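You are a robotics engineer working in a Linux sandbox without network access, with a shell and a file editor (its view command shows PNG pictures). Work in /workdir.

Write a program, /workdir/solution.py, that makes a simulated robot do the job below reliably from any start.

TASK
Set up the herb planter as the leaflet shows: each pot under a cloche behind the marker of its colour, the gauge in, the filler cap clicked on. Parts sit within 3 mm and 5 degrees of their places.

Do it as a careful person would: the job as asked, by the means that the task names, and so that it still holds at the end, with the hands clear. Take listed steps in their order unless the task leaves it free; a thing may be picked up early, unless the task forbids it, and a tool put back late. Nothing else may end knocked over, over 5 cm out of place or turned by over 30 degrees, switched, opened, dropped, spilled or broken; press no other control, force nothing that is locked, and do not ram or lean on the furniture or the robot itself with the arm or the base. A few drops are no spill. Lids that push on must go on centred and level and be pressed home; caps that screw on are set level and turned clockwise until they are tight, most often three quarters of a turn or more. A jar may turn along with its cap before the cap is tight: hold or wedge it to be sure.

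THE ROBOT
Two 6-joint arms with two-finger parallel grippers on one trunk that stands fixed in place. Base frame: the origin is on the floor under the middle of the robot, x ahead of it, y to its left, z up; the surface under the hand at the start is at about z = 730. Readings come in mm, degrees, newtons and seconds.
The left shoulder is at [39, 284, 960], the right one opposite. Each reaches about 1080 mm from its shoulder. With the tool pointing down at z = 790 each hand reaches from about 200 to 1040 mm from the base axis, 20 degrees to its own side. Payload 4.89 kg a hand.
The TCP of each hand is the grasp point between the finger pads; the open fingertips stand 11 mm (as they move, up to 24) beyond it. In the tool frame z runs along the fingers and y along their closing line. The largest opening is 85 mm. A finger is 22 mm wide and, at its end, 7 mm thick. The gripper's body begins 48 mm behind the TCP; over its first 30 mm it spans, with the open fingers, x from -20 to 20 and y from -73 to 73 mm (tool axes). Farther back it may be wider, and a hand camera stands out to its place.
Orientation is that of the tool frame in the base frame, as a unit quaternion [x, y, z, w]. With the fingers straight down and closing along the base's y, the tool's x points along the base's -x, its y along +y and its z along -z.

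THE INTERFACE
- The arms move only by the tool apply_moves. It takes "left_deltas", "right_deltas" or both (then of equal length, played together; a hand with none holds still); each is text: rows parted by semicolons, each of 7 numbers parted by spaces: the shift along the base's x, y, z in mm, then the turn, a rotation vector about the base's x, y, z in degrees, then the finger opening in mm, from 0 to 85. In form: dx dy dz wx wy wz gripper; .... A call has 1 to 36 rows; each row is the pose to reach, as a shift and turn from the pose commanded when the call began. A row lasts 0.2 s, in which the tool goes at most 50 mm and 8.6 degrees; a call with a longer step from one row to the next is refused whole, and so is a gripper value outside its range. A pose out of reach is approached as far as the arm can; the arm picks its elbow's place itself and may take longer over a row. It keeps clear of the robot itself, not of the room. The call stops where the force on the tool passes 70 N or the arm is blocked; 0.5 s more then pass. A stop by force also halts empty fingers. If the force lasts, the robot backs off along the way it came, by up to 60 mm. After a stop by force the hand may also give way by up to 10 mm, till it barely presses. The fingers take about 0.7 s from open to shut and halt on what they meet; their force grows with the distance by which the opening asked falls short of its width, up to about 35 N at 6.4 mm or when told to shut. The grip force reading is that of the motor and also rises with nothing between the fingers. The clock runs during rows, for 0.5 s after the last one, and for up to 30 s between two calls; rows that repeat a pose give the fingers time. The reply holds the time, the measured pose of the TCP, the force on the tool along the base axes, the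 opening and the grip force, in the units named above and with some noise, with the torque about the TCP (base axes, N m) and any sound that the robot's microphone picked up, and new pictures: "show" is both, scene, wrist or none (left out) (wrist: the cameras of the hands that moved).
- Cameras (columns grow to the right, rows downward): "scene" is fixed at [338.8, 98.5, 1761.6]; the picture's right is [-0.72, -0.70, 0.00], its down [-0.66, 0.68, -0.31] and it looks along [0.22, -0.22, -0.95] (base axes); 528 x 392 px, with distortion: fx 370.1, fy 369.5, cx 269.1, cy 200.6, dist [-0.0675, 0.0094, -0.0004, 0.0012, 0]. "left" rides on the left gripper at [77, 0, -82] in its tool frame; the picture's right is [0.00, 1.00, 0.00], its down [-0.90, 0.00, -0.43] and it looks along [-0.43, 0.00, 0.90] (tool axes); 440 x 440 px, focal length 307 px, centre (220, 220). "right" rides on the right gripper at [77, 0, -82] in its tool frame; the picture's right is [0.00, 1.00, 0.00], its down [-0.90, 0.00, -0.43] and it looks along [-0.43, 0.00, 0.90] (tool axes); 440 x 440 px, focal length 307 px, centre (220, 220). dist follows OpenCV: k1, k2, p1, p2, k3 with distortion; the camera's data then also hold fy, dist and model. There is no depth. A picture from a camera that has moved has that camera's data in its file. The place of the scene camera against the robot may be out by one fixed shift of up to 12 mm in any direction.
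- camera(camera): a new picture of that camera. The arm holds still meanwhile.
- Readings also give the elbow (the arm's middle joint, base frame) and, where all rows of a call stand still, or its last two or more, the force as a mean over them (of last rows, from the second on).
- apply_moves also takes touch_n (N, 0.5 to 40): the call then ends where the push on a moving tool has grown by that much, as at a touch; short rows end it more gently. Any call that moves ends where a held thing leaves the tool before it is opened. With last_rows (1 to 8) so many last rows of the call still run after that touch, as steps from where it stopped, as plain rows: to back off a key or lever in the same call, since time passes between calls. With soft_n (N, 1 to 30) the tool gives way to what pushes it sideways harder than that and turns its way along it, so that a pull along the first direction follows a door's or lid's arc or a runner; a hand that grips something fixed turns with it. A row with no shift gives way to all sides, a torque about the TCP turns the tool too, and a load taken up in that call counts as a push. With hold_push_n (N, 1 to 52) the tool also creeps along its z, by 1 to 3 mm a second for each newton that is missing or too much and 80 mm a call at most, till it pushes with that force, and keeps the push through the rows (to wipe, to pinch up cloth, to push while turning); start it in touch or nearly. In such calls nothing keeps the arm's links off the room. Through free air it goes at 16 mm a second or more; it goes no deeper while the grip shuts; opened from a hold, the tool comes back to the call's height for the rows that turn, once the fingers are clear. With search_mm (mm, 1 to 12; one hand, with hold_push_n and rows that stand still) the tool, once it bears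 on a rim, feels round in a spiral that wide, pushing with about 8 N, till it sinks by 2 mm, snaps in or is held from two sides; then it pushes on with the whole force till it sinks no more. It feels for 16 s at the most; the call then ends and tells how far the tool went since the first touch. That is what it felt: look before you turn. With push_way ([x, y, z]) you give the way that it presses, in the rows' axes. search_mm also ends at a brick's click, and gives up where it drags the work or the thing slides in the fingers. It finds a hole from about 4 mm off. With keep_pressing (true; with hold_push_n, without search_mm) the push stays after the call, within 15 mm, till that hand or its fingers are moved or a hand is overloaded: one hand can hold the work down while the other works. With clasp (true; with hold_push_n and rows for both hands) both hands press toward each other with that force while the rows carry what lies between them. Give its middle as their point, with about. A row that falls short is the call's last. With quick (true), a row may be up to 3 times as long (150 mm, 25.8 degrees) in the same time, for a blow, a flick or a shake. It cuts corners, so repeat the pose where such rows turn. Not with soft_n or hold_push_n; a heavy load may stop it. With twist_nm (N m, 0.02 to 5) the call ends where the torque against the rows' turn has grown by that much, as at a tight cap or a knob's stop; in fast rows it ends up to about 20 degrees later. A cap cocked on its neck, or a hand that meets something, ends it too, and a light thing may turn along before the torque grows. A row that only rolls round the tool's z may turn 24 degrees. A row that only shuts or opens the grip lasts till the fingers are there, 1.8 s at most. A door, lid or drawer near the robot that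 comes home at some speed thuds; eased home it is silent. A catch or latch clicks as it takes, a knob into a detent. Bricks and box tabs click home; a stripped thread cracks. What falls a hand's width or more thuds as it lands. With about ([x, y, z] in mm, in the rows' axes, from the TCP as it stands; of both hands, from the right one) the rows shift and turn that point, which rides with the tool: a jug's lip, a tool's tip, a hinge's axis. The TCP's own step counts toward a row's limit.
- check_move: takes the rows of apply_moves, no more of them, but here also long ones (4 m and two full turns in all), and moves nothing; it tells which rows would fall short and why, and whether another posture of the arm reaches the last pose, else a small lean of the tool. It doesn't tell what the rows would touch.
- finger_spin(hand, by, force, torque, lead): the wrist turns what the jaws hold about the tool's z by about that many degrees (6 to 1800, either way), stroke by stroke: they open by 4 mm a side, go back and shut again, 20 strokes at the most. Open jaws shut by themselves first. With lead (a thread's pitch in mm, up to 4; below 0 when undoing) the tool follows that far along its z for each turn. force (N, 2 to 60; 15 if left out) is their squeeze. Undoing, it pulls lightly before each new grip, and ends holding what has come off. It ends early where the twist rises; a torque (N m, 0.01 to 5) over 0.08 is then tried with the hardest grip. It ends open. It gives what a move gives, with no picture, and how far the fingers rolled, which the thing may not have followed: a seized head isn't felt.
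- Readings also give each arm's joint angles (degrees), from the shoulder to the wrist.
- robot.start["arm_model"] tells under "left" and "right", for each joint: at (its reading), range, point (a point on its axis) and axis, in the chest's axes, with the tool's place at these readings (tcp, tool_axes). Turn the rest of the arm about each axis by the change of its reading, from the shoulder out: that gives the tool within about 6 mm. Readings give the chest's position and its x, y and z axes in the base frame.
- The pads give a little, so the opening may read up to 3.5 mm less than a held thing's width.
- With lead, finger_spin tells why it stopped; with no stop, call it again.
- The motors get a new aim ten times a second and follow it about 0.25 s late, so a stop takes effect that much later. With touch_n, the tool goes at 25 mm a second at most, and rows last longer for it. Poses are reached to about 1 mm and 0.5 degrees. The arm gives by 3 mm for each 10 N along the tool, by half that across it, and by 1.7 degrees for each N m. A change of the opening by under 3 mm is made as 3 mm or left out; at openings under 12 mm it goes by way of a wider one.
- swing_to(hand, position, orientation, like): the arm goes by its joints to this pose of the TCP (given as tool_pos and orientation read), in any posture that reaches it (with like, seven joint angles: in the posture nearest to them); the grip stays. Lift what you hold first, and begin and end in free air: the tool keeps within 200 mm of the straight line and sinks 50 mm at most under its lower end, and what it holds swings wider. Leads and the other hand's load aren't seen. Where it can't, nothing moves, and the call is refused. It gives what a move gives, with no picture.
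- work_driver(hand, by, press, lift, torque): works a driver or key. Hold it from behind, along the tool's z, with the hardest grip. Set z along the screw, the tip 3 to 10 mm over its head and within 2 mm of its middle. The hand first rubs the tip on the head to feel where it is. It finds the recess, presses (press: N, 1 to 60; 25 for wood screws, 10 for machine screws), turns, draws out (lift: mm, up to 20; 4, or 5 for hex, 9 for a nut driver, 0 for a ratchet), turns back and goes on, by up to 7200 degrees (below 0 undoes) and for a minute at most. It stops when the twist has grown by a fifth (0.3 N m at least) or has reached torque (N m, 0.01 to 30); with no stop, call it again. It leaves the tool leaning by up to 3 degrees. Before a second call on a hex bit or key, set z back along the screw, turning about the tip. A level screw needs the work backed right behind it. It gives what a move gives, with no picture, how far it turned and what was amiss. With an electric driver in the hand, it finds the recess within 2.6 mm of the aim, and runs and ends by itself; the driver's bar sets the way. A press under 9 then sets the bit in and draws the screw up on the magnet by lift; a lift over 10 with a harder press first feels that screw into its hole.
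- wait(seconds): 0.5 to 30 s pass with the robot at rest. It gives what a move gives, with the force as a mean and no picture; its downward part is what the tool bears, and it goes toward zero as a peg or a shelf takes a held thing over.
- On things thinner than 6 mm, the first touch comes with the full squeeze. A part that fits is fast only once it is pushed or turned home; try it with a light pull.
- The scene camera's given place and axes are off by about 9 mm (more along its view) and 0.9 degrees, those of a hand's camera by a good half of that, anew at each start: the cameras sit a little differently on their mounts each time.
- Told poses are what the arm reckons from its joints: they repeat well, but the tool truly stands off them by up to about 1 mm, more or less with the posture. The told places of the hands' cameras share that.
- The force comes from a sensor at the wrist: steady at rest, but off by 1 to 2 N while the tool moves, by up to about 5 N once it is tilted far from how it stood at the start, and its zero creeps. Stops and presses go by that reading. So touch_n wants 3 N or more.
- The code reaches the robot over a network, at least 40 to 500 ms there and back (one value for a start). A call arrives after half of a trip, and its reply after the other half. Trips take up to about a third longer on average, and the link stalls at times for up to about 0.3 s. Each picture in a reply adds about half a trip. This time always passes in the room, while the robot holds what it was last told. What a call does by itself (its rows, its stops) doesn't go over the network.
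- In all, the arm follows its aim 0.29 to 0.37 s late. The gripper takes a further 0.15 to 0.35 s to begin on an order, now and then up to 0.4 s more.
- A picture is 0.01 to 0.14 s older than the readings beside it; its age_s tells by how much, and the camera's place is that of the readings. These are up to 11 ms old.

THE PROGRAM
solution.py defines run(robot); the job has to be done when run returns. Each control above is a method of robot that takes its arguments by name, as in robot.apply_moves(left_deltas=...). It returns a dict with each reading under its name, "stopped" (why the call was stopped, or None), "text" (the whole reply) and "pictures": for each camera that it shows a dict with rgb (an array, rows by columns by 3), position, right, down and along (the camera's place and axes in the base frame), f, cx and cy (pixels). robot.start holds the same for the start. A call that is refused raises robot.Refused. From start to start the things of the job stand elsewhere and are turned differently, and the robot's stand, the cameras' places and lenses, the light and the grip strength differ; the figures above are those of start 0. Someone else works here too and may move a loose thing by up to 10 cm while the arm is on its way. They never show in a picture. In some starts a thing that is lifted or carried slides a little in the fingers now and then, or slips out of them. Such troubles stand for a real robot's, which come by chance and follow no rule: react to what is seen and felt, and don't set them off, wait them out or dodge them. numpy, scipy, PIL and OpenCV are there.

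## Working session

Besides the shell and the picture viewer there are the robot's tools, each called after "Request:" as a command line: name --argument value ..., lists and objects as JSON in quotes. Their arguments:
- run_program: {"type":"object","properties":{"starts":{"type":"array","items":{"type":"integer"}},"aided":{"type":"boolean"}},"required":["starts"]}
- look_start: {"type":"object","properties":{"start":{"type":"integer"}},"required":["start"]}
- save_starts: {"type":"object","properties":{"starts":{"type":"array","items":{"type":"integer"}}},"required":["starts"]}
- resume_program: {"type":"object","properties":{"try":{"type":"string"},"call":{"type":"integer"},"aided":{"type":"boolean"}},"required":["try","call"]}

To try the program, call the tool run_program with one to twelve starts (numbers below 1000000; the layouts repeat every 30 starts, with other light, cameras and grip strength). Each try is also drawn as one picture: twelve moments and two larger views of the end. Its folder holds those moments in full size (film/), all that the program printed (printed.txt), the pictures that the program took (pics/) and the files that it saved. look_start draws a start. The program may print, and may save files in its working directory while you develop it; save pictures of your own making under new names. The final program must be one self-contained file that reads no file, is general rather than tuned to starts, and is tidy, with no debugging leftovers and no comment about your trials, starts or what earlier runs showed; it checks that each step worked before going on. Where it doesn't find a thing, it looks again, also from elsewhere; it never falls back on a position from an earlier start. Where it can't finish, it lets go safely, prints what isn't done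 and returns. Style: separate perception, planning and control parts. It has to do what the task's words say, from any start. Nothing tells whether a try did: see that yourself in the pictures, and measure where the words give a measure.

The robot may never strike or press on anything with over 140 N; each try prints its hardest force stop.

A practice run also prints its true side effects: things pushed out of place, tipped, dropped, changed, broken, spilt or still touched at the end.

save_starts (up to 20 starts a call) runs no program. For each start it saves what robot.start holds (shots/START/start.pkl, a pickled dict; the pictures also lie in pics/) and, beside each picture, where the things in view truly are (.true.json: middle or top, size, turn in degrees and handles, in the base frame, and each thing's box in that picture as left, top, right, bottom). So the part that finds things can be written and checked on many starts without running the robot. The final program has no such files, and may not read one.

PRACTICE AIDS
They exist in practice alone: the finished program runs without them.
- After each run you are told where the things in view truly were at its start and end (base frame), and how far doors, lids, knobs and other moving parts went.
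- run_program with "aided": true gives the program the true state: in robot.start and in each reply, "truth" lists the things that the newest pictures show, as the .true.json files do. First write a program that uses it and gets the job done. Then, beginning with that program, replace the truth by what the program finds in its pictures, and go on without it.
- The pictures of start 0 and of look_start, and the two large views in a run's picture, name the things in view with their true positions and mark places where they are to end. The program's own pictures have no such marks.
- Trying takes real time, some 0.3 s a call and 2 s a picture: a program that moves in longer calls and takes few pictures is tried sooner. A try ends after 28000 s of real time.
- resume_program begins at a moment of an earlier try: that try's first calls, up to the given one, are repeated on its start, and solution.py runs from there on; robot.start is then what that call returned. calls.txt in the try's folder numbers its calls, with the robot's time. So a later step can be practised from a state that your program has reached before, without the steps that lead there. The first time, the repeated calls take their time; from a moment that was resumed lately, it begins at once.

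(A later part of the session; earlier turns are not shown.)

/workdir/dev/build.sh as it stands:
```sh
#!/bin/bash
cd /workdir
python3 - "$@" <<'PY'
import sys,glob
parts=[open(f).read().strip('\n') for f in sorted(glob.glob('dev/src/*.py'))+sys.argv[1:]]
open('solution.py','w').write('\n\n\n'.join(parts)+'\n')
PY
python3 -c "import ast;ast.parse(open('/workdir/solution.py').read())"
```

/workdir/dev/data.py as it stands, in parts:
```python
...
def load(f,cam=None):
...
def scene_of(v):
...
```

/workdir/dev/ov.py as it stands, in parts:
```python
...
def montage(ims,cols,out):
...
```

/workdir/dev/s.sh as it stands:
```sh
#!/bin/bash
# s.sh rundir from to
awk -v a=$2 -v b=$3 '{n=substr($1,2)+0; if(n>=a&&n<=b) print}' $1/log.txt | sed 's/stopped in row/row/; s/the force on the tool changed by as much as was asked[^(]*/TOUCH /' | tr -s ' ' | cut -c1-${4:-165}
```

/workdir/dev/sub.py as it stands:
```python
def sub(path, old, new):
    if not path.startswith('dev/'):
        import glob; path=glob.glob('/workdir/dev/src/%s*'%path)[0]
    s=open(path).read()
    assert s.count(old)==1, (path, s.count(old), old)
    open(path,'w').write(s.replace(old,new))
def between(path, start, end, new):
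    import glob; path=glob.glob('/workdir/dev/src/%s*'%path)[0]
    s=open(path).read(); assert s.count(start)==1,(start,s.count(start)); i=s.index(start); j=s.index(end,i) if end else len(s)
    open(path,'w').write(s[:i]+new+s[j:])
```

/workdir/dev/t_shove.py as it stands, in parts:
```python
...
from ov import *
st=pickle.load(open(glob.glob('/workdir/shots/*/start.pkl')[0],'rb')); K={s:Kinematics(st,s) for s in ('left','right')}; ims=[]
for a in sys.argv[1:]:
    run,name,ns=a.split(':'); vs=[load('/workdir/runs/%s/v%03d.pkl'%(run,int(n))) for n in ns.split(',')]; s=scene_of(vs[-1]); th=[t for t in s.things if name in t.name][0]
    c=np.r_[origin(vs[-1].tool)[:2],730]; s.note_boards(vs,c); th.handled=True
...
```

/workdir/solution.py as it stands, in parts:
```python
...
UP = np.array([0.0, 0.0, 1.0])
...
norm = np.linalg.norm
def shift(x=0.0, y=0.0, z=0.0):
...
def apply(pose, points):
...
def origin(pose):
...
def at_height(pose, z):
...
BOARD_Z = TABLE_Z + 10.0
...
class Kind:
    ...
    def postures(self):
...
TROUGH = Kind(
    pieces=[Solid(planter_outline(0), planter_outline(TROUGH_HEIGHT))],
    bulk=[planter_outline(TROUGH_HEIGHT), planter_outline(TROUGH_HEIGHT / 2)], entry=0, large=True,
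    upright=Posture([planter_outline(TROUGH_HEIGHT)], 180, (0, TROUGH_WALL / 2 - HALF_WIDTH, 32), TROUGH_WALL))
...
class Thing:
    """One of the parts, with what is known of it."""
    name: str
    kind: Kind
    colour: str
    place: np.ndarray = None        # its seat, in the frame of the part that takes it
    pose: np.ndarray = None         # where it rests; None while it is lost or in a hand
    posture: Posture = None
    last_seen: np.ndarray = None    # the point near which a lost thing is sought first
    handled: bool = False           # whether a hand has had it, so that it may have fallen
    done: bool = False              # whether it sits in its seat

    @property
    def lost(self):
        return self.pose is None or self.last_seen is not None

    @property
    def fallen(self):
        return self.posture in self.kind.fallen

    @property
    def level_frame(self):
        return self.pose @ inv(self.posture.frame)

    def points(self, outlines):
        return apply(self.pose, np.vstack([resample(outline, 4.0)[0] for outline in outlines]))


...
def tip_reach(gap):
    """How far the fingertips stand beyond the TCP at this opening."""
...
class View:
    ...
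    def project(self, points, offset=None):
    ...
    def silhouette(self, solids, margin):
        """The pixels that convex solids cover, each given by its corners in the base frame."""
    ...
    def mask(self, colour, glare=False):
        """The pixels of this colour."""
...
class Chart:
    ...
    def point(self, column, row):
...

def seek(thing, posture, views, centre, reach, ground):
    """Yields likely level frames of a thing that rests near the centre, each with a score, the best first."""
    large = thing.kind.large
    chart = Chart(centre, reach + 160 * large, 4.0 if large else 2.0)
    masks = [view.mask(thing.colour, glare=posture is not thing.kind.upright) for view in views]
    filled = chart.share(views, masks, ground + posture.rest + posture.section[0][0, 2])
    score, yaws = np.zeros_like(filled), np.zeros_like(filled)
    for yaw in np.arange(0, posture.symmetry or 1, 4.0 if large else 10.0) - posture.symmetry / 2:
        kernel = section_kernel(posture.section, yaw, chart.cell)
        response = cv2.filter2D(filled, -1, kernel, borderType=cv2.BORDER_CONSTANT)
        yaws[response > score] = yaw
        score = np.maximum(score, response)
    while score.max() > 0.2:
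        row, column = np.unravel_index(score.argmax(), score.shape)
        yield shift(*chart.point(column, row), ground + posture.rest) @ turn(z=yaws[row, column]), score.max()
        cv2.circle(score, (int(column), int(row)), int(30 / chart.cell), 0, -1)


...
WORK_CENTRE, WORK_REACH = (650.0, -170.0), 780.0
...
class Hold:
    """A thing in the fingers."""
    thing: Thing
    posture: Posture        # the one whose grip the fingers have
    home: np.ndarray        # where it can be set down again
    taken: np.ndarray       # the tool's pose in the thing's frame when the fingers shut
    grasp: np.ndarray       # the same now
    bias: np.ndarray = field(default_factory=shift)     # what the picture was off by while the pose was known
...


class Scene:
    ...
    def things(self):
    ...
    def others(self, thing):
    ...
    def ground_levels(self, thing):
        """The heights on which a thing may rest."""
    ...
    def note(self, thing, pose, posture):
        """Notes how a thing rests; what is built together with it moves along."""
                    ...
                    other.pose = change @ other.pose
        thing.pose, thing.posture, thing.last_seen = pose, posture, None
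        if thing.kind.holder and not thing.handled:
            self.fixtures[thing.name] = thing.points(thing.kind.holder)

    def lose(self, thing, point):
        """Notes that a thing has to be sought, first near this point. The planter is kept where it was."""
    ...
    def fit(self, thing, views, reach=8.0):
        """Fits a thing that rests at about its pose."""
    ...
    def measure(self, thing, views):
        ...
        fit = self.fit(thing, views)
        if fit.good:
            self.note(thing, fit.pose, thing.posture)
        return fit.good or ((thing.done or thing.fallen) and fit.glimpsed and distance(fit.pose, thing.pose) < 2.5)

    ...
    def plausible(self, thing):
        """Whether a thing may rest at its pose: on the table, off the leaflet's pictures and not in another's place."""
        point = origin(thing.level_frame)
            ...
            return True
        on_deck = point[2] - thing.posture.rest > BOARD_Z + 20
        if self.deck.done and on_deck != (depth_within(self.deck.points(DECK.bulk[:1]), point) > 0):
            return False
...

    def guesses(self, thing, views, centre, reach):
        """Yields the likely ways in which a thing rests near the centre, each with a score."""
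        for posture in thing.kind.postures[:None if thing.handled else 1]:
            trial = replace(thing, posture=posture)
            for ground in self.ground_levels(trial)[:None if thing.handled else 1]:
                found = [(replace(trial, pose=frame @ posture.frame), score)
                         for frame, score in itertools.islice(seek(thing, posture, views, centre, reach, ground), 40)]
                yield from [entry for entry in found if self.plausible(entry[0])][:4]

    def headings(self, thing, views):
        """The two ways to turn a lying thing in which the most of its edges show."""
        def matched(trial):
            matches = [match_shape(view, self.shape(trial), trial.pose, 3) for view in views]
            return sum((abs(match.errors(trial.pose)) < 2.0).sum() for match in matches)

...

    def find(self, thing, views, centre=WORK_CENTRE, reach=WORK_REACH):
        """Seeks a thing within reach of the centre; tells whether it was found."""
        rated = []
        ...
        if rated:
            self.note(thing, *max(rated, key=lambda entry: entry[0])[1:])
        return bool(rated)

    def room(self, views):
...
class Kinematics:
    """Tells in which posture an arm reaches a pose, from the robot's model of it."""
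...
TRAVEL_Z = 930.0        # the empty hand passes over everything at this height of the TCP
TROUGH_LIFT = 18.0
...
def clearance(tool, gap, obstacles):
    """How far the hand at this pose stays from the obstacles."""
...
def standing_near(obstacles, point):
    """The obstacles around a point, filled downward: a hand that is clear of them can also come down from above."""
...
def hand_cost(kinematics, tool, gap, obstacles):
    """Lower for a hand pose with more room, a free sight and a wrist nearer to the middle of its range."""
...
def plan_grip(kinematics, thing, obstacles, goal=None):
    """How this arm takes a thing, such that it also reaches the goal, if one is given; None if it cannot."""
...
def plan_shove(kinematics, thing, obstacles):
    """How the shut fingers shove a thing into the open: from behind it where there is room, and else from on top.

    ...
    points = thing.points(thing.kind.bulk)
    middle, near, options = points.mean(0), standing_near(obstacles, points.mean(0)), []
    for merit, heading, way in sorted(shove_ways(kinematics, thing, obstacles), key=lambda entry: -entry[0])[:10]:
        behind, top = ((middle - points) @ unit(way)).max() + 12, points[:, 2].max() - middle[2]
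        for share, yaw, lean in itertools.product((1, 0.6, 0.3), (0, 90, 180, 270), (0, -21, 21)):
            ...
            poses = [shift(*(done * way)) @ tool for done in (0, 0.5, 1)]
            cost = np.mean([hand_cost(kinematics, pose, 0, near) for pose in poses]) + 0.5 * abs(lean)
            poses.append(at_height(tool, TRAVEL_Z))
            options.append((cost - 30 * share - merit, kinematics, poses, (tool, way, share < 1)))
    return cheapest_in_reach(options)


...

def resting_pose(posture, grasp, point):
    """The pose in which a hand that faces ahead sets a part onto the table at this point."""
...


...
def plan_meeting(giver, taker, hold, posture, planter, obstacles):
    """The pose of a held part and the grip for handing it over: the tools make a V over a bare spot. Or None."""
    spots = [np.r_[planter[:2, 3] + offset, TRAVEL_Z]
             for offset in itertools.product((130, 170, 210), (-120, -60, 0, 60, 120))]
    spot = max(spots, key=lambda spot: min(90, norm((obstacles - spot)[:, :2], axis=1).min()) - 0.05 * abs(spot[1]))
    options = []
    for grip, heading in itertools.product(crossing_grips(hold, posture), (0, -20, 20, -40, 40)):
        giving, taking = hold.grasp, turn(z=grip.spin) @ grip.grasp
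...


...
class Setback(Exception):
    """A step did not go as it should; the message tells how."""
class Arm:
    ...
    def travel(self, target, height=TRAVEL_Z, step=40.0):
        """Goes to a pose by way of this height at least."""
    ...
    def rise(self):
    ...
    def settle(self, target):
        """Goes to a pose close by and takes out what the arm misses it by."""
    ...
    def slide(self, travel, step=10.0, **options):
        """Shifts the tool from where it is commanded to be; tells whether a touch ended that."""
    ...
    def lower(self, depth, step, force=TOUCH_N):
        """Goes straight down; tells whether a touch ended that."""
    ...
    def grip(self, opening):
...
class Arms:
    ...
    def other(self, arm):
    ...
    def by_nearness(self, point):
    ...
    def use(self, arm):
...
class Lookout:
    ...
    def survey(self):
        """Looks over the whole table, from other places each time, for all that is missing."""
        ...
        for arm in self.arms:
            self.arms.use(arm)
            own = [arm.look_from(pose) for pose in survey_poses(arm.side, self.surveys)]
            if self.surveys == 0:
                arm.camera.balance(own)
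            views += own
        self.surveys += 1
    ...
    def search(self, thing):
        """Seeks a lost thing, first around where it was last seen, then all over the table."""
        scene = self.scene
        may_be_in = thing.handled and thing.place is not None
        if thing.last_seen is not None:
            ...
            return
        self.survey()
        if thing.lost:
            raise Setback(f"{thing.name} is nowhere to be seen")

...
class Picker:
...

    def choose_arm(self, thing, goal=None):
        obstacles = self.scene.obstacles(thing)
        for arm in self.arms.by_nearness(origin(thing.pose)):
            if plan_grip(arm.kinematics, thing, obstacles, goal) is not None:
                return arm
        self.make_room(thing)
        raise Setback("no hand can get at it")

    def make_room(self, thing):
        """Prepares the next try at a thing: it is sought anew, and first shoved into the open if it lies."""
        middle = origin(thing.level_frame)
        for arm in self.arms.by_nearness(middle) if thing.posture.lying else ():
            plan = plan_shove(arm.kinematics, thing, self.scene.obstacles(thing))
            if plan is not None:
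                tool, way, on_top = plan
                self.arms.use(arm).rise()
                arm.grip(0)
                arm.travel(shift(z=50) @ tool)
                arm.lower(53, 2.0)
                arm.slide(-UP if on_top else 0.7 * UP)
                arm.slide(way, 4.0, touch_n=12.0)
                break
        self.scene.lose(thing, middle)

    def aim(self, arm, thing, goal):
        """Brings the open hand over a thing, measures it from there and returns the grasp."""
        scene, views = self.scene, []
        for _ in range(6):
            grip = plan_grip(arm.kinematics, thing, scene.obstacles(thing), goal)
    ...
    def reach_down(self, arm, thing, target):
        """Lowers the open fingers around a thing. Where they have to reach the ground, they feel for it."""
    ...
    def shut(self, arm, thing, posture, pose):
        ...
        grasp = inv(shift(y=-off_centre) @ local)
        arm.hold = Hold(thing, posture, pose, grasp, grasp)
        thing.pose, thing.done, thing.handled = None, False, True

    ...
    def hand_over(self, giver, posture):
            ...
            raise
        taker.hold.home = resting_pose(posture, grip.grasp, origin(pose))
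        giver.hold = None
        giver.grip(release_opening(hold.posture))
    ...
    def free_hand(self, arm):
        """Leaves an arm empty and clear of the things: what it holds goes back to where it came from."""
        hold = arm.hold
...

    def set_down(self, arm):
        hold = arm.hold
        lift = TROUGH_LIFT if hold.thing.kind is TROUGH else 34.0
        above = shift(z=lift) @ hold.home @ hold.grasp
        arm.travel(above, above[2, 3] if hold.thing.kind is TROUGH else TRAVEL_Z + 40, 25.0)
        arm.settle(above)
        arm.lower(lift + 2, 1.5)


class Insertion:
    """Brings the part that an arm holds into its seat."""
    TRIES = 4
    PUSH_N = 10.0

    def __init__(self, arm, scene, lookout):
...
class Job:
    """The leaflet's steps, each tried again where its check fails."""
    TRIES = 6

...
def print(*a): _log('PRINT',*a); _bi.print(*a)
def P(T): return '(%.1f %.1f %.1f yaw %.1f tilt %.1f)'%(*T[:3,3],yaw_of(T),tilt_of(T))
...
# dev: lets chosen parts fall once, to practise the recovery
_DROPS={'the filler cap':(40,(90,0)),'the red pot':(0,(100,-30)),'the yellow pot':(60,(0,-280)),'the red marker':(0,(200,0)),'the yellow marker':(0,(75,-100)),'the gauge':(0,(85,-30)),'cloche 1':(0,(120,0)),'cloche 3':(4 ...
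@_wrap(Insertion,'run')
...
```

View /tmp/a.png

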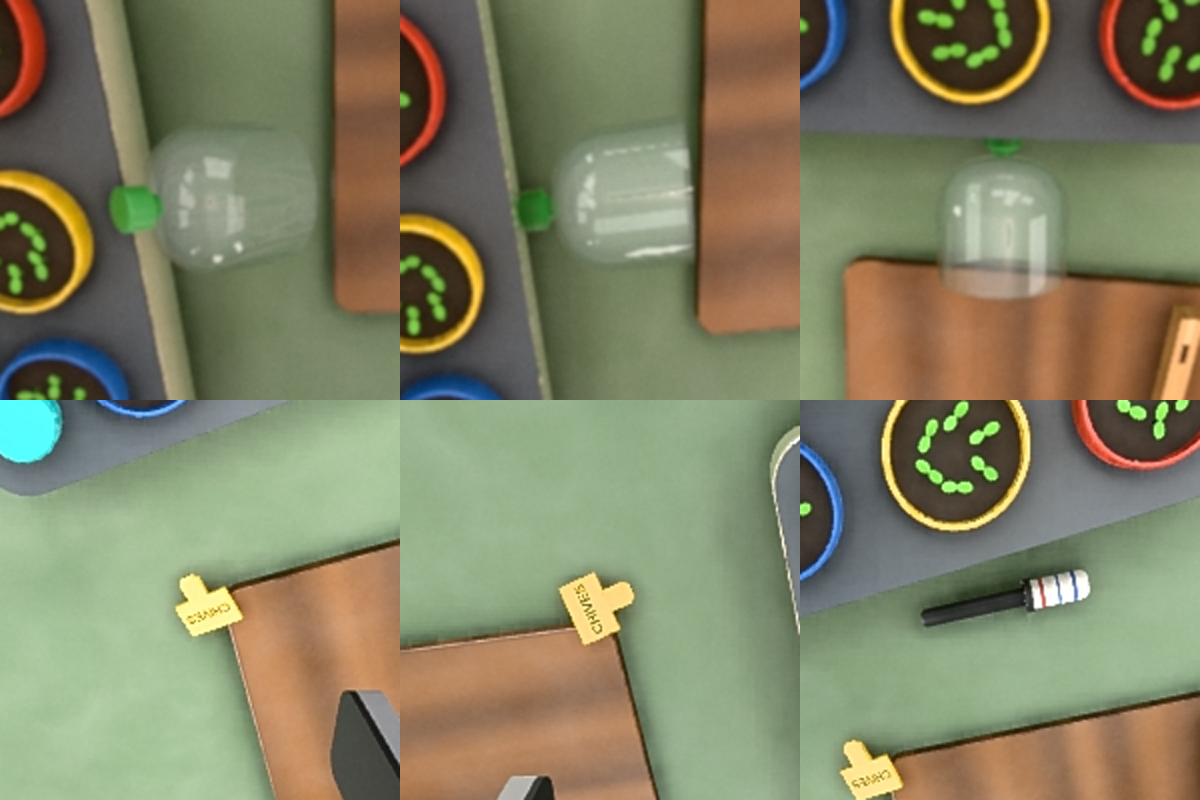

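```bash
cd /workdir && bash dev/s.sh runs/024_start52 537 541 150 | cut -c1-150; bash dev/s.sh runs/024_start52 750 783 150 | grep -vE "0\.[0-5][0-9]/" | cut -c1-150 | head -24;  bash dev/s.sh runs/024_start52 628 675 150 | grep -E "STOP|PRINT|TRUE" | cut -c1-150
```

```text
[537 999s] look v116 right (654.6 -81.3 930.7 yaw 11.8 tilt 0.0) gap 85.2
[537 999s] fit the yellow marker p1 [116] (629.9 -86.5 741.5 yaw 104.0 tilt 90.0) 0.81/79/0.2 err [-1.1 0. 4.5] ttilt 84
[539 1001s] look v117 right (655.6 -79.9 817.3 yaw 13.9 tilt 0.5) gap 58.3
[539 1001s] fit the yellow marker p1 [117] (632.2 -85.6 731.5 yaw 105.5 tilt 90.0) 0.64/62/0.2 err [ 1. 1.3 -5.5] ttilt 84
[539 1001s] fit the yellow marker p1 [117] (632.2 -85.6 731.5 yaw 105.5 tilt 90.0) 0.64/62/0.2 err [ 1. 1.3 -5.5] ttilt 84
[539 1001s] PRINT the yellow marker: the hand cannot get at it
[540 1003s] PRINT the yellow marker: no hand can get at it
[750 1555s] PRINT the yellow marker: no hand can get at it
[752 1567s] look v169 right (653.1 -79.5 970.3 yaw -20.3 tilt 0.4) gap 84.7
[754 1571s] look v170 right (653.3 -79.4 970.0 yaw 79.8 tilt 0.3) gap 84.7
[754 1571s] PRINT the yellow marker: no hand can get at it
[754 1571s] ===== the deck review
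[756 1593s] look v171 right (419.3 48.7 981.9 yaw 52.7 tilt 0.3) gap 84.7
[758 1595s] look v172 right (428.2 -90.2 982.0 yaw 41.8 tilt 0.3) gap 84.7
[758 1595s] fit the deck p0 [171, 172] (483.6 -16.6 792.0 yaw -86.3 tilt 0.0) 0.93/560/0.1 err [ 0.6 -0.6 0.5] yaw -0.3
[758 1595s] seat the filler cap [171, 172] [ 0.1 -0.1 -0. ] [ 0. -0. 0.] 1.00/107/0.2 err [-0. -0.1 -0.5]
[758 1595s] seat the red pot [171, 172] [-0.4 0.2 -0.7] [-0. -0. 0.] 0.80/271/0.1 err [ 0.8 0.2 -0.7]
[758 1595s] seat the yellow pot [171, 172] [-0.4 0.6 0.6] [-0. -0. -0.] 1.00/355/0.1 err [ 0.1 -0.6 0.6]
[758 1595s] seat the blue pot [171, 172] [0.1 0.2 0.6] [-0. 0. -0.] 1.00/353/0.1 err [-0.3 0.1 0.6]
[758 1595s] seat the red marker [171, 172] [-0.6 0.4 1. ] [-0. 0. 0.4] 0.89/78/0.3 err [0.1 0. 1.5] yaw 0.1
[758 1595s] seat the blue marker [171, 172] [ 0.3 -0.5 0.1] [-0. 0. 0.1] 1.00/156/0.1 err [ 0.1 -0.5 0.6] yaw -0.2
[758 1595s] seat the gauge [171, 172] [ 0. -0.5 1.1] [-0. -0. -0.] 0.94/154/0.1 err [-0.4 0.3 1.1]
[758 1595s] ===== the yellow marker install
[762 1606s] look v173 left (854.1 122.6 970.2 yaw -70.5 tilt 0.3) gap 85.2
[764 1611s] look v174 left (853.7 122.9 969.9 yaw 29.3 tilt 0.1) gap 85.2
[767 1626s] look v175 left (780.3 124.1 889.9 yaw -60.9 tilt 0.1) gap 85.2
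[767 1626s] fit the yellow marker p2 [175] (793.1 117.6 732.6 yaw 164.3 tilt 48.0) 0.60/52/0.4 err [130.8 203.3 8. ] ttilt 84
[769 1633s] look v176 left (774.8 122.9 820.2 yaw -15.7 tilt 0.4) gap 26.4
[771 1640s] look v177 left (772.2 125.8 820.2 yaw -0.5 tilt 0.3) gap 26.4
[779 1654s] PRINT the yellow marker: it stood on its edge and was pushed flat
[782 1659s] look v178 left (772.5 126.7 970.1 yaw -72.2 tilt 0.2) gap 85.2
[633 1229s] STOP row 28 (left hand): TOUCH (569.6 38.9 770.5 yaw 30.3 tilt 21.1) [1. 0.7 1. ] gap 0.0
[635 1235s] PRINT the gauge: no hand can get at it
[639 1243s] TRUE water gauge [567.0, 5.0, 738.0] yaw -162.0 tilt 86
[647 1276s] STOP row 10 (left hand): TOUCH (577.8 -19.0 760.9 yaw 0.1 tilt 20.8) [0.9 2.4 3.1] gap 0.0
[647 1276s] PRINT the gauge: no hand can get at it
[651 1284s] TRUE water gauge [564.0, 20.0, 738.0] yaw -161.0 tilt 86
[659 1316s] STOP row 8 (left hand): TOUCH (573.9 -11.1 760.6 yaw 0.0 tilt 20.9) [1.4 1.7 3.6] gap 0.0
[659 1316s] PRINT the gauge: no hand can get at it
[663 1324s] TRUE water gauge [549.0, 35.0, 738.0] yaw -179.0 tilt 86
[672 1364s] PRINT the gauge: no hand can get at it
[675 1370s] TRUE water gauge [544.0, 209.0, 738.0] yaw -179.0 tilt 86
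```

```bash
cd /workdir && python3 - <<'E'
import sys; sys.path.insert(0,'dev')
from sub import *
# rough poses
sub('10','''    done: bool = False              # whether it sits in its seat
''','''    askew: bool = False             # whether it rests in none of its postures, so that its pose is rough
    done: bool = False              # whether it sits in its seat
''')
sub('30','''        thing.pose, thing.posture, thing.last_seen = pose, posture, None
''','''        thing.pose, thing.posture, thing.last_seen, thing.askew = pose, posture, None, False
''')
sub('30','''            self.fixtures[thing.name] = thing.points(thing.kind.holder)
''','''            self.fixtures[thing.name] = thing.points(thing.kind.holder)
''')
sub('30','''        on_deck = point[2] - thing.posture.rest > BOARD_Z + 20
''','''        holders = [self.fixtures[part.name] for part in self.parts if part.name in self.fixtures]
        if thing.fallen and any(norm((holder - point)[:, :2], axis=1).min() < 7 for holder in holders):
            return False
        on_deck = point[2] - thing.posture.rest > BOARD_Z + 20
''')
sub('30','''"""Whether a thing may rest at its pose: on the table, off the leaflet's pictures and not in another's place."""''',
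 '''"""Whether a thing may rest at its pose: on the table, off the leaflet and not in something else's place."""''')
sub('30','''    def find(self, thing, views, centre=WORK_CENTRE, reach=WORK_REACH):
        """Seeks a thing within reach of the centre; tells whether it was found."""''',
'''    def find(self, thing, views, centre=WORK_CENTRE, reach=WORK_REACH, askew=False):
        """Seeks a thing within reach of the centre; tells whether it was found. One that is askew fits only in part."""''')
sub('30','''                    if fit.good:
                        rated.append(''','''                    if fit.good or (askew and trial.fallen and fit.share > 0.25 and fit.count > 40):
                        rated.append(''')
sub('30','''            self.note(thing, *max(rated, key=lambda entry: entry[0])[1:])
''','''            self.note(thing, *max(rated, key=lambda entry: entry[0])[1:])
            thing.askew = askew
''')
sub('65','''        scene = self.scene
        may_be_in =''','''        scene, views = self.scene, []
        may_be_in =''')
sub('65','''        self.survey()
        if thing.lost:
            raise''','''        views += self.survey()
        if thing.lost and not (thing.handled and scene.find(thing, views, askew=True)):
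            raise''')
# handling
between('68','''    def choose_arm(''','''    def aim(''','''    def choose_arm(self, thing, goal=None):
        obstacles = self.scene.obstacles(thing)
        for arm in self.arms.by_nearness(origin(thing.pose)):
            if not thing.askew and plan_grip(arm.kinematics, thing, obstacles, goal) is not None:
                return arm
        self.make_room(thing, shove=thing.handled and not thing.kind.large)
        raise Setback("no hand can get at it")

    def make_room(self, thing, shove):
        """Prepares the next try at a thing: it is shoved into the open if need be, and sought anew."""
        place = origin(thing.level_frame)
        for arm in self.arms.by_nearness(place) if shove else ():
            plan = plan_shove(arm.kinematics, thing, self.scene.obstacles(thing))
            if plan is not None:
                tool, way, on_top = plan
                self.arms.use(arm).rise()
                arm.grip(0)
                arm.travel(shift(z=50) @ tool)
                arm.lower(53, 2.0)
                arm.slide(-UP if on_top else 0.7 * UP)
                arm.slide(way, 4.0, touch_n=12.0)
                place += way / 2
                break
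        self.scene.lose(thing, place)

''')
sub('68','''        self.arms.use(arm)
        grasp = self.aim(arm, thing, goal)
        try:
            self.reach_down(arm, thing, thing.pose @ grasp)
''','''        self.arms.use(arm)
        try:
            grasp = self.aim(arm, thing, goal)
            self.reach_down(arm, thing, thing.pose @ grasp)
''')
sub('68','''                self.make_room(thing)
            raise''','''                self.make_room(thing, shove=thing.fallen)
            raise''')
sub('68','''        arm.hold = Hold(thing, posture, pose, grasp, grasp)
''','''        arm.hold = Hold(thing, posture, pose if thing.kind.large or not thing.handled else None, grasp, grasp)
''')
sub('68','''        taker.hold.home = resting_pose(posture, grip.grasp, origin(pose))
''','')
sub('68','''        """Leaves an arm empty and clear of the things: what it holds goes back to where it came from."""''',
'''        """Leaves an arm empty and clear of the things."""''')
between('68','''    def set_down(''','''class Insertion''','''    def set_down(self, arm):
        """Lowers what an arm holds onto the place that it came from, or else onto a bare spot."""
        hold, home = arm.hold, arm.hold.home
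        if home is None:
            spot = bare_spot(self.scene.trough.pose, self.scene.obstacles(hold.thing))
            home = resting_pose(hold.posture, hold.grasp, spot)
        lift = TROUGH_LIFT if hold.thing.kind is TROUGH else 34.0
        above = shift(z=lift) @ home @ hold.grasp
        arm.travel(above, above[2, 3] if hold.thing.kind is TROUGH else TRAVEL_Z + 40, 25.0)
        arm.settle(above)
        arm.lower(lift + 2, 1.5)


''')
sub('30','''    home: np.ndarray        # where it can be set down again''','''    home: np.ndarray        # where it can be set down again; None for a part that has strayed''')
# planning
sub('50','''    spots = [np.r_[planter[:2, 3] + offset, TRAVEL_Z]
             for offset in itertools.product((130, 170, 210), (-120, -60, 0, 60, 120))]
    spot = max(spots, key=lambda spot: min(90, norm((obstacles - spot)[:, :2], axis=1).min()) - 0.05 * abs(spot[1]))
    options = []
''','''    spot, options = np.r_[bare_spot(planter, obstacles), TRAVEL_Z], []
''')
sub('50','''def resting_pose(''','''def bare_spot(planter, obstacles):
    """The x and y of a spot behind the planter with room around it."""
    spots = planter[:2, 3] + list(itertools.product((130, 170, 210), (-120, -60, 0, 60, 120)))
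    return max(spots, key=lambda spot: min(90, norm(obstacles[:, :2] - spot, axis=1).min()) - 0.05 * abs(spot[1]))


def resting_pose(''')
sub('50','''    middle, near, options = points.mean(0), standing_near(obstacles, points.mean(0)), []
''','''    middle, near, options = points.mean(0), standing_near(obstacles, points.mean(0)), []
    tall = standing_near(obstacles[obstacles[:, 2] > BOARD_Z], middle)
''')
sub('50','''            cost = np.mean([hand_cost(kinematics, pose, 0, near) for pose in poses]) + 0.5 * abs(lean)
            poses.append(at_height(tool, TRAVEL_Z))
            options.append((cost - 30 * share - merit,''','''            cost = np.mean([hand_cost(kinematics, pose, 0, tall) + 60 * (clearance(pose, 0, near) < 1.5)
                            for pose in poses])
            poses.append(at_height(tool, TRAVEL_Z))
            options.append((cost + 0.5 * abs(lean) - 30 * share - merit,''')
sub('70','TRIES = 6','TRIES = 8')
E
dev/build.sh; awk 'length>120' solution.py
cat > /tmp/t.py <<'E'
import sys,re,time; sys.path.insert(0,'/workdir/dev')
from ov import *
st=pickle.load(open(glob.glob('/workdir/shots/*/start.pkl')[0],'rb')); K={s:Kinematics(st,s) for s in ('left','right')}; ims=[]
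for run,name,ns,askew in [('024_start50','cloche 1',[199,200,203,204,205,206,207,208,209,210],True),('024_start52','yellow marker',[114,115],False),('024_start52','yellow marker',[173,174],False),('024_start52','yellow marker',[173,174],True)]:
    vs=[load('/workdir/runs/%s/v%03d.pkl'%(run,n)) for n in ns]; s=scene_of(vs[1]); th=[t for t in s.things if name in t.name][0]; th.pose=None; th.handled=True
    t=time.time(); ok=s.find(th,vs,askew=askew); print(run,name,ok,ok and P(th.pose),ok and th.kind.postures.index(th.posture),'%.0fs'%(time.time()-t))
    if not ok: continue
    if ns[0]==114: th.pose=shift(z=-10)@th.pose
    plan=plan_shove(K[vs[0].side],th,s.obstacles(th)); tool,way,top=plan; tip=apply(tool,(0,0,tip_reach(0))); print('   ',tip.round(),way.round(),top,'%.0fs'%(time.time()-t))
    v=vs[1]; im=np.ascontiguousarray(v.raw).copy(); p=v.project(np.array([tip,tip+way])).astype(int); cv2.arrowedLine(im,tuple(map(int,p[0])),tuple(map(int,p[1])),(255,0,255),2); ims.append(im)
montage(ims,3,'/tmp/a.png')
E
python3 /tmp/t.py
```

```text
024_start50 cloche 1 True (582.02 -604.06 780.20 yaw 110.10 tilt 124.00) 1 7sTraceback (most recent call last):
  File "/tmp/t.py", line 9, in <module>
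    plan=plan_shove(K[vs[0].side],th,s.obstacles(th)); tool,way,top=plan; tip=apply(tool,(0,0,tip_reach(0))); print('   ',tip.round(),way.round(),top,'%.0fs'%(time.time()-t))
                                                       ^^^^^^^^^^^^
TypeError: cannot unpack non-iterable NoneType object
```

View /tmp/a.png

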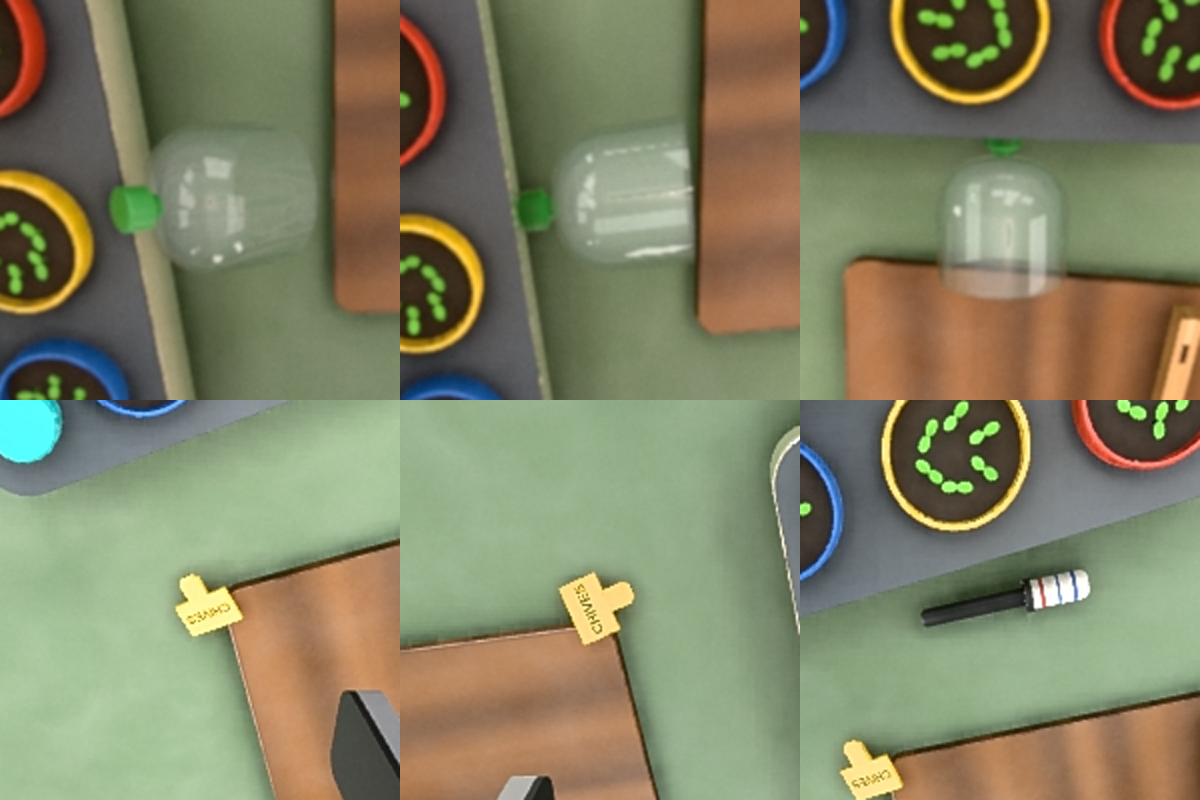

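```bash
cd /workdir && python3 - <<'E'
import sys; sys.path.insert(0,'dev')
from sub import *
sub('20','''def seek(thing, posture, views, centre, reach, ground):
    """Yields likely level frames of a thing that rests near the centre, each with a score, the best first."""
    large = thing.kind.large
''','''def seek(thing, views, masks, centre, reach, ground):
    """Yields likely level frames of a thing on these masks near the centre, each with a score, the best first."""
    posture, large = thing.posture, thing.kind.large
''')
sub('20','''    masks = [view.mask(thing.colour, glare=posture is not thing.kind.upright) for view in views]
''','')
between('30','''    def guesses(''','''    def headings(''','''    def guesses(self, thing, views, centre, reach):
        """Yields the likely ways in which a thing rests near the centre, each with a score."""
        lookalikes = [apply(other.pose, solid.corners) for other in self.others(thing)
                      if thing.handled and other.colour == thing.colour for solid in other.kind.pieces]
        for posture in thing.kind.postures[:None if thing.handled else 1]:
            trial = replace(thing, posture=posture)
            masks = [view.mask(thing.colour, trial.fallen) & ~view.silhouette(lookalikes, 3) for view in views]
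            for ground in self.ground_levels(trial)[:None if thing.handled else 1]:
                found = [(replace(trial, pose=frame @ posture.frame), score)
                         for frame, score in itertools.islice(seek(trial, views, masks, centre, reach, ground), 40)]
                yield from [entry for entry in found if self.plausible(entry[0])][:4]

''')
E
dev/build.sh; awk 'length>120' solution.py; python3 /tmp/t.py
```

```text
024_start50 cloche 1 True (531.29 24.33 780.20 yaw -74.92 tilt 124.00) 1 4s
    [503. -28. 761.] [ 0. 35.  0.] False 17s
024_start52 yellow marker True (629.37 -85.96 741.50 yaw 101.65 tilt 90.00) 1 16s
    [657. -50. 731.] [ -0. -70.   0.] False 23s
024_start52 yellow marker True (637.24 -74.74 732.60 yaw -6.03 tilt 48.00) 2 18s
    [668. -60. 752.] [-35. -61.   0.] False 25s
024_start52 yellow marker True (637.24 -74.74 732.60 yaw -6.03 tilt 48.00) 2 17s
    [668. -60. 752.] [-35. -61.   0.] False 24s
```

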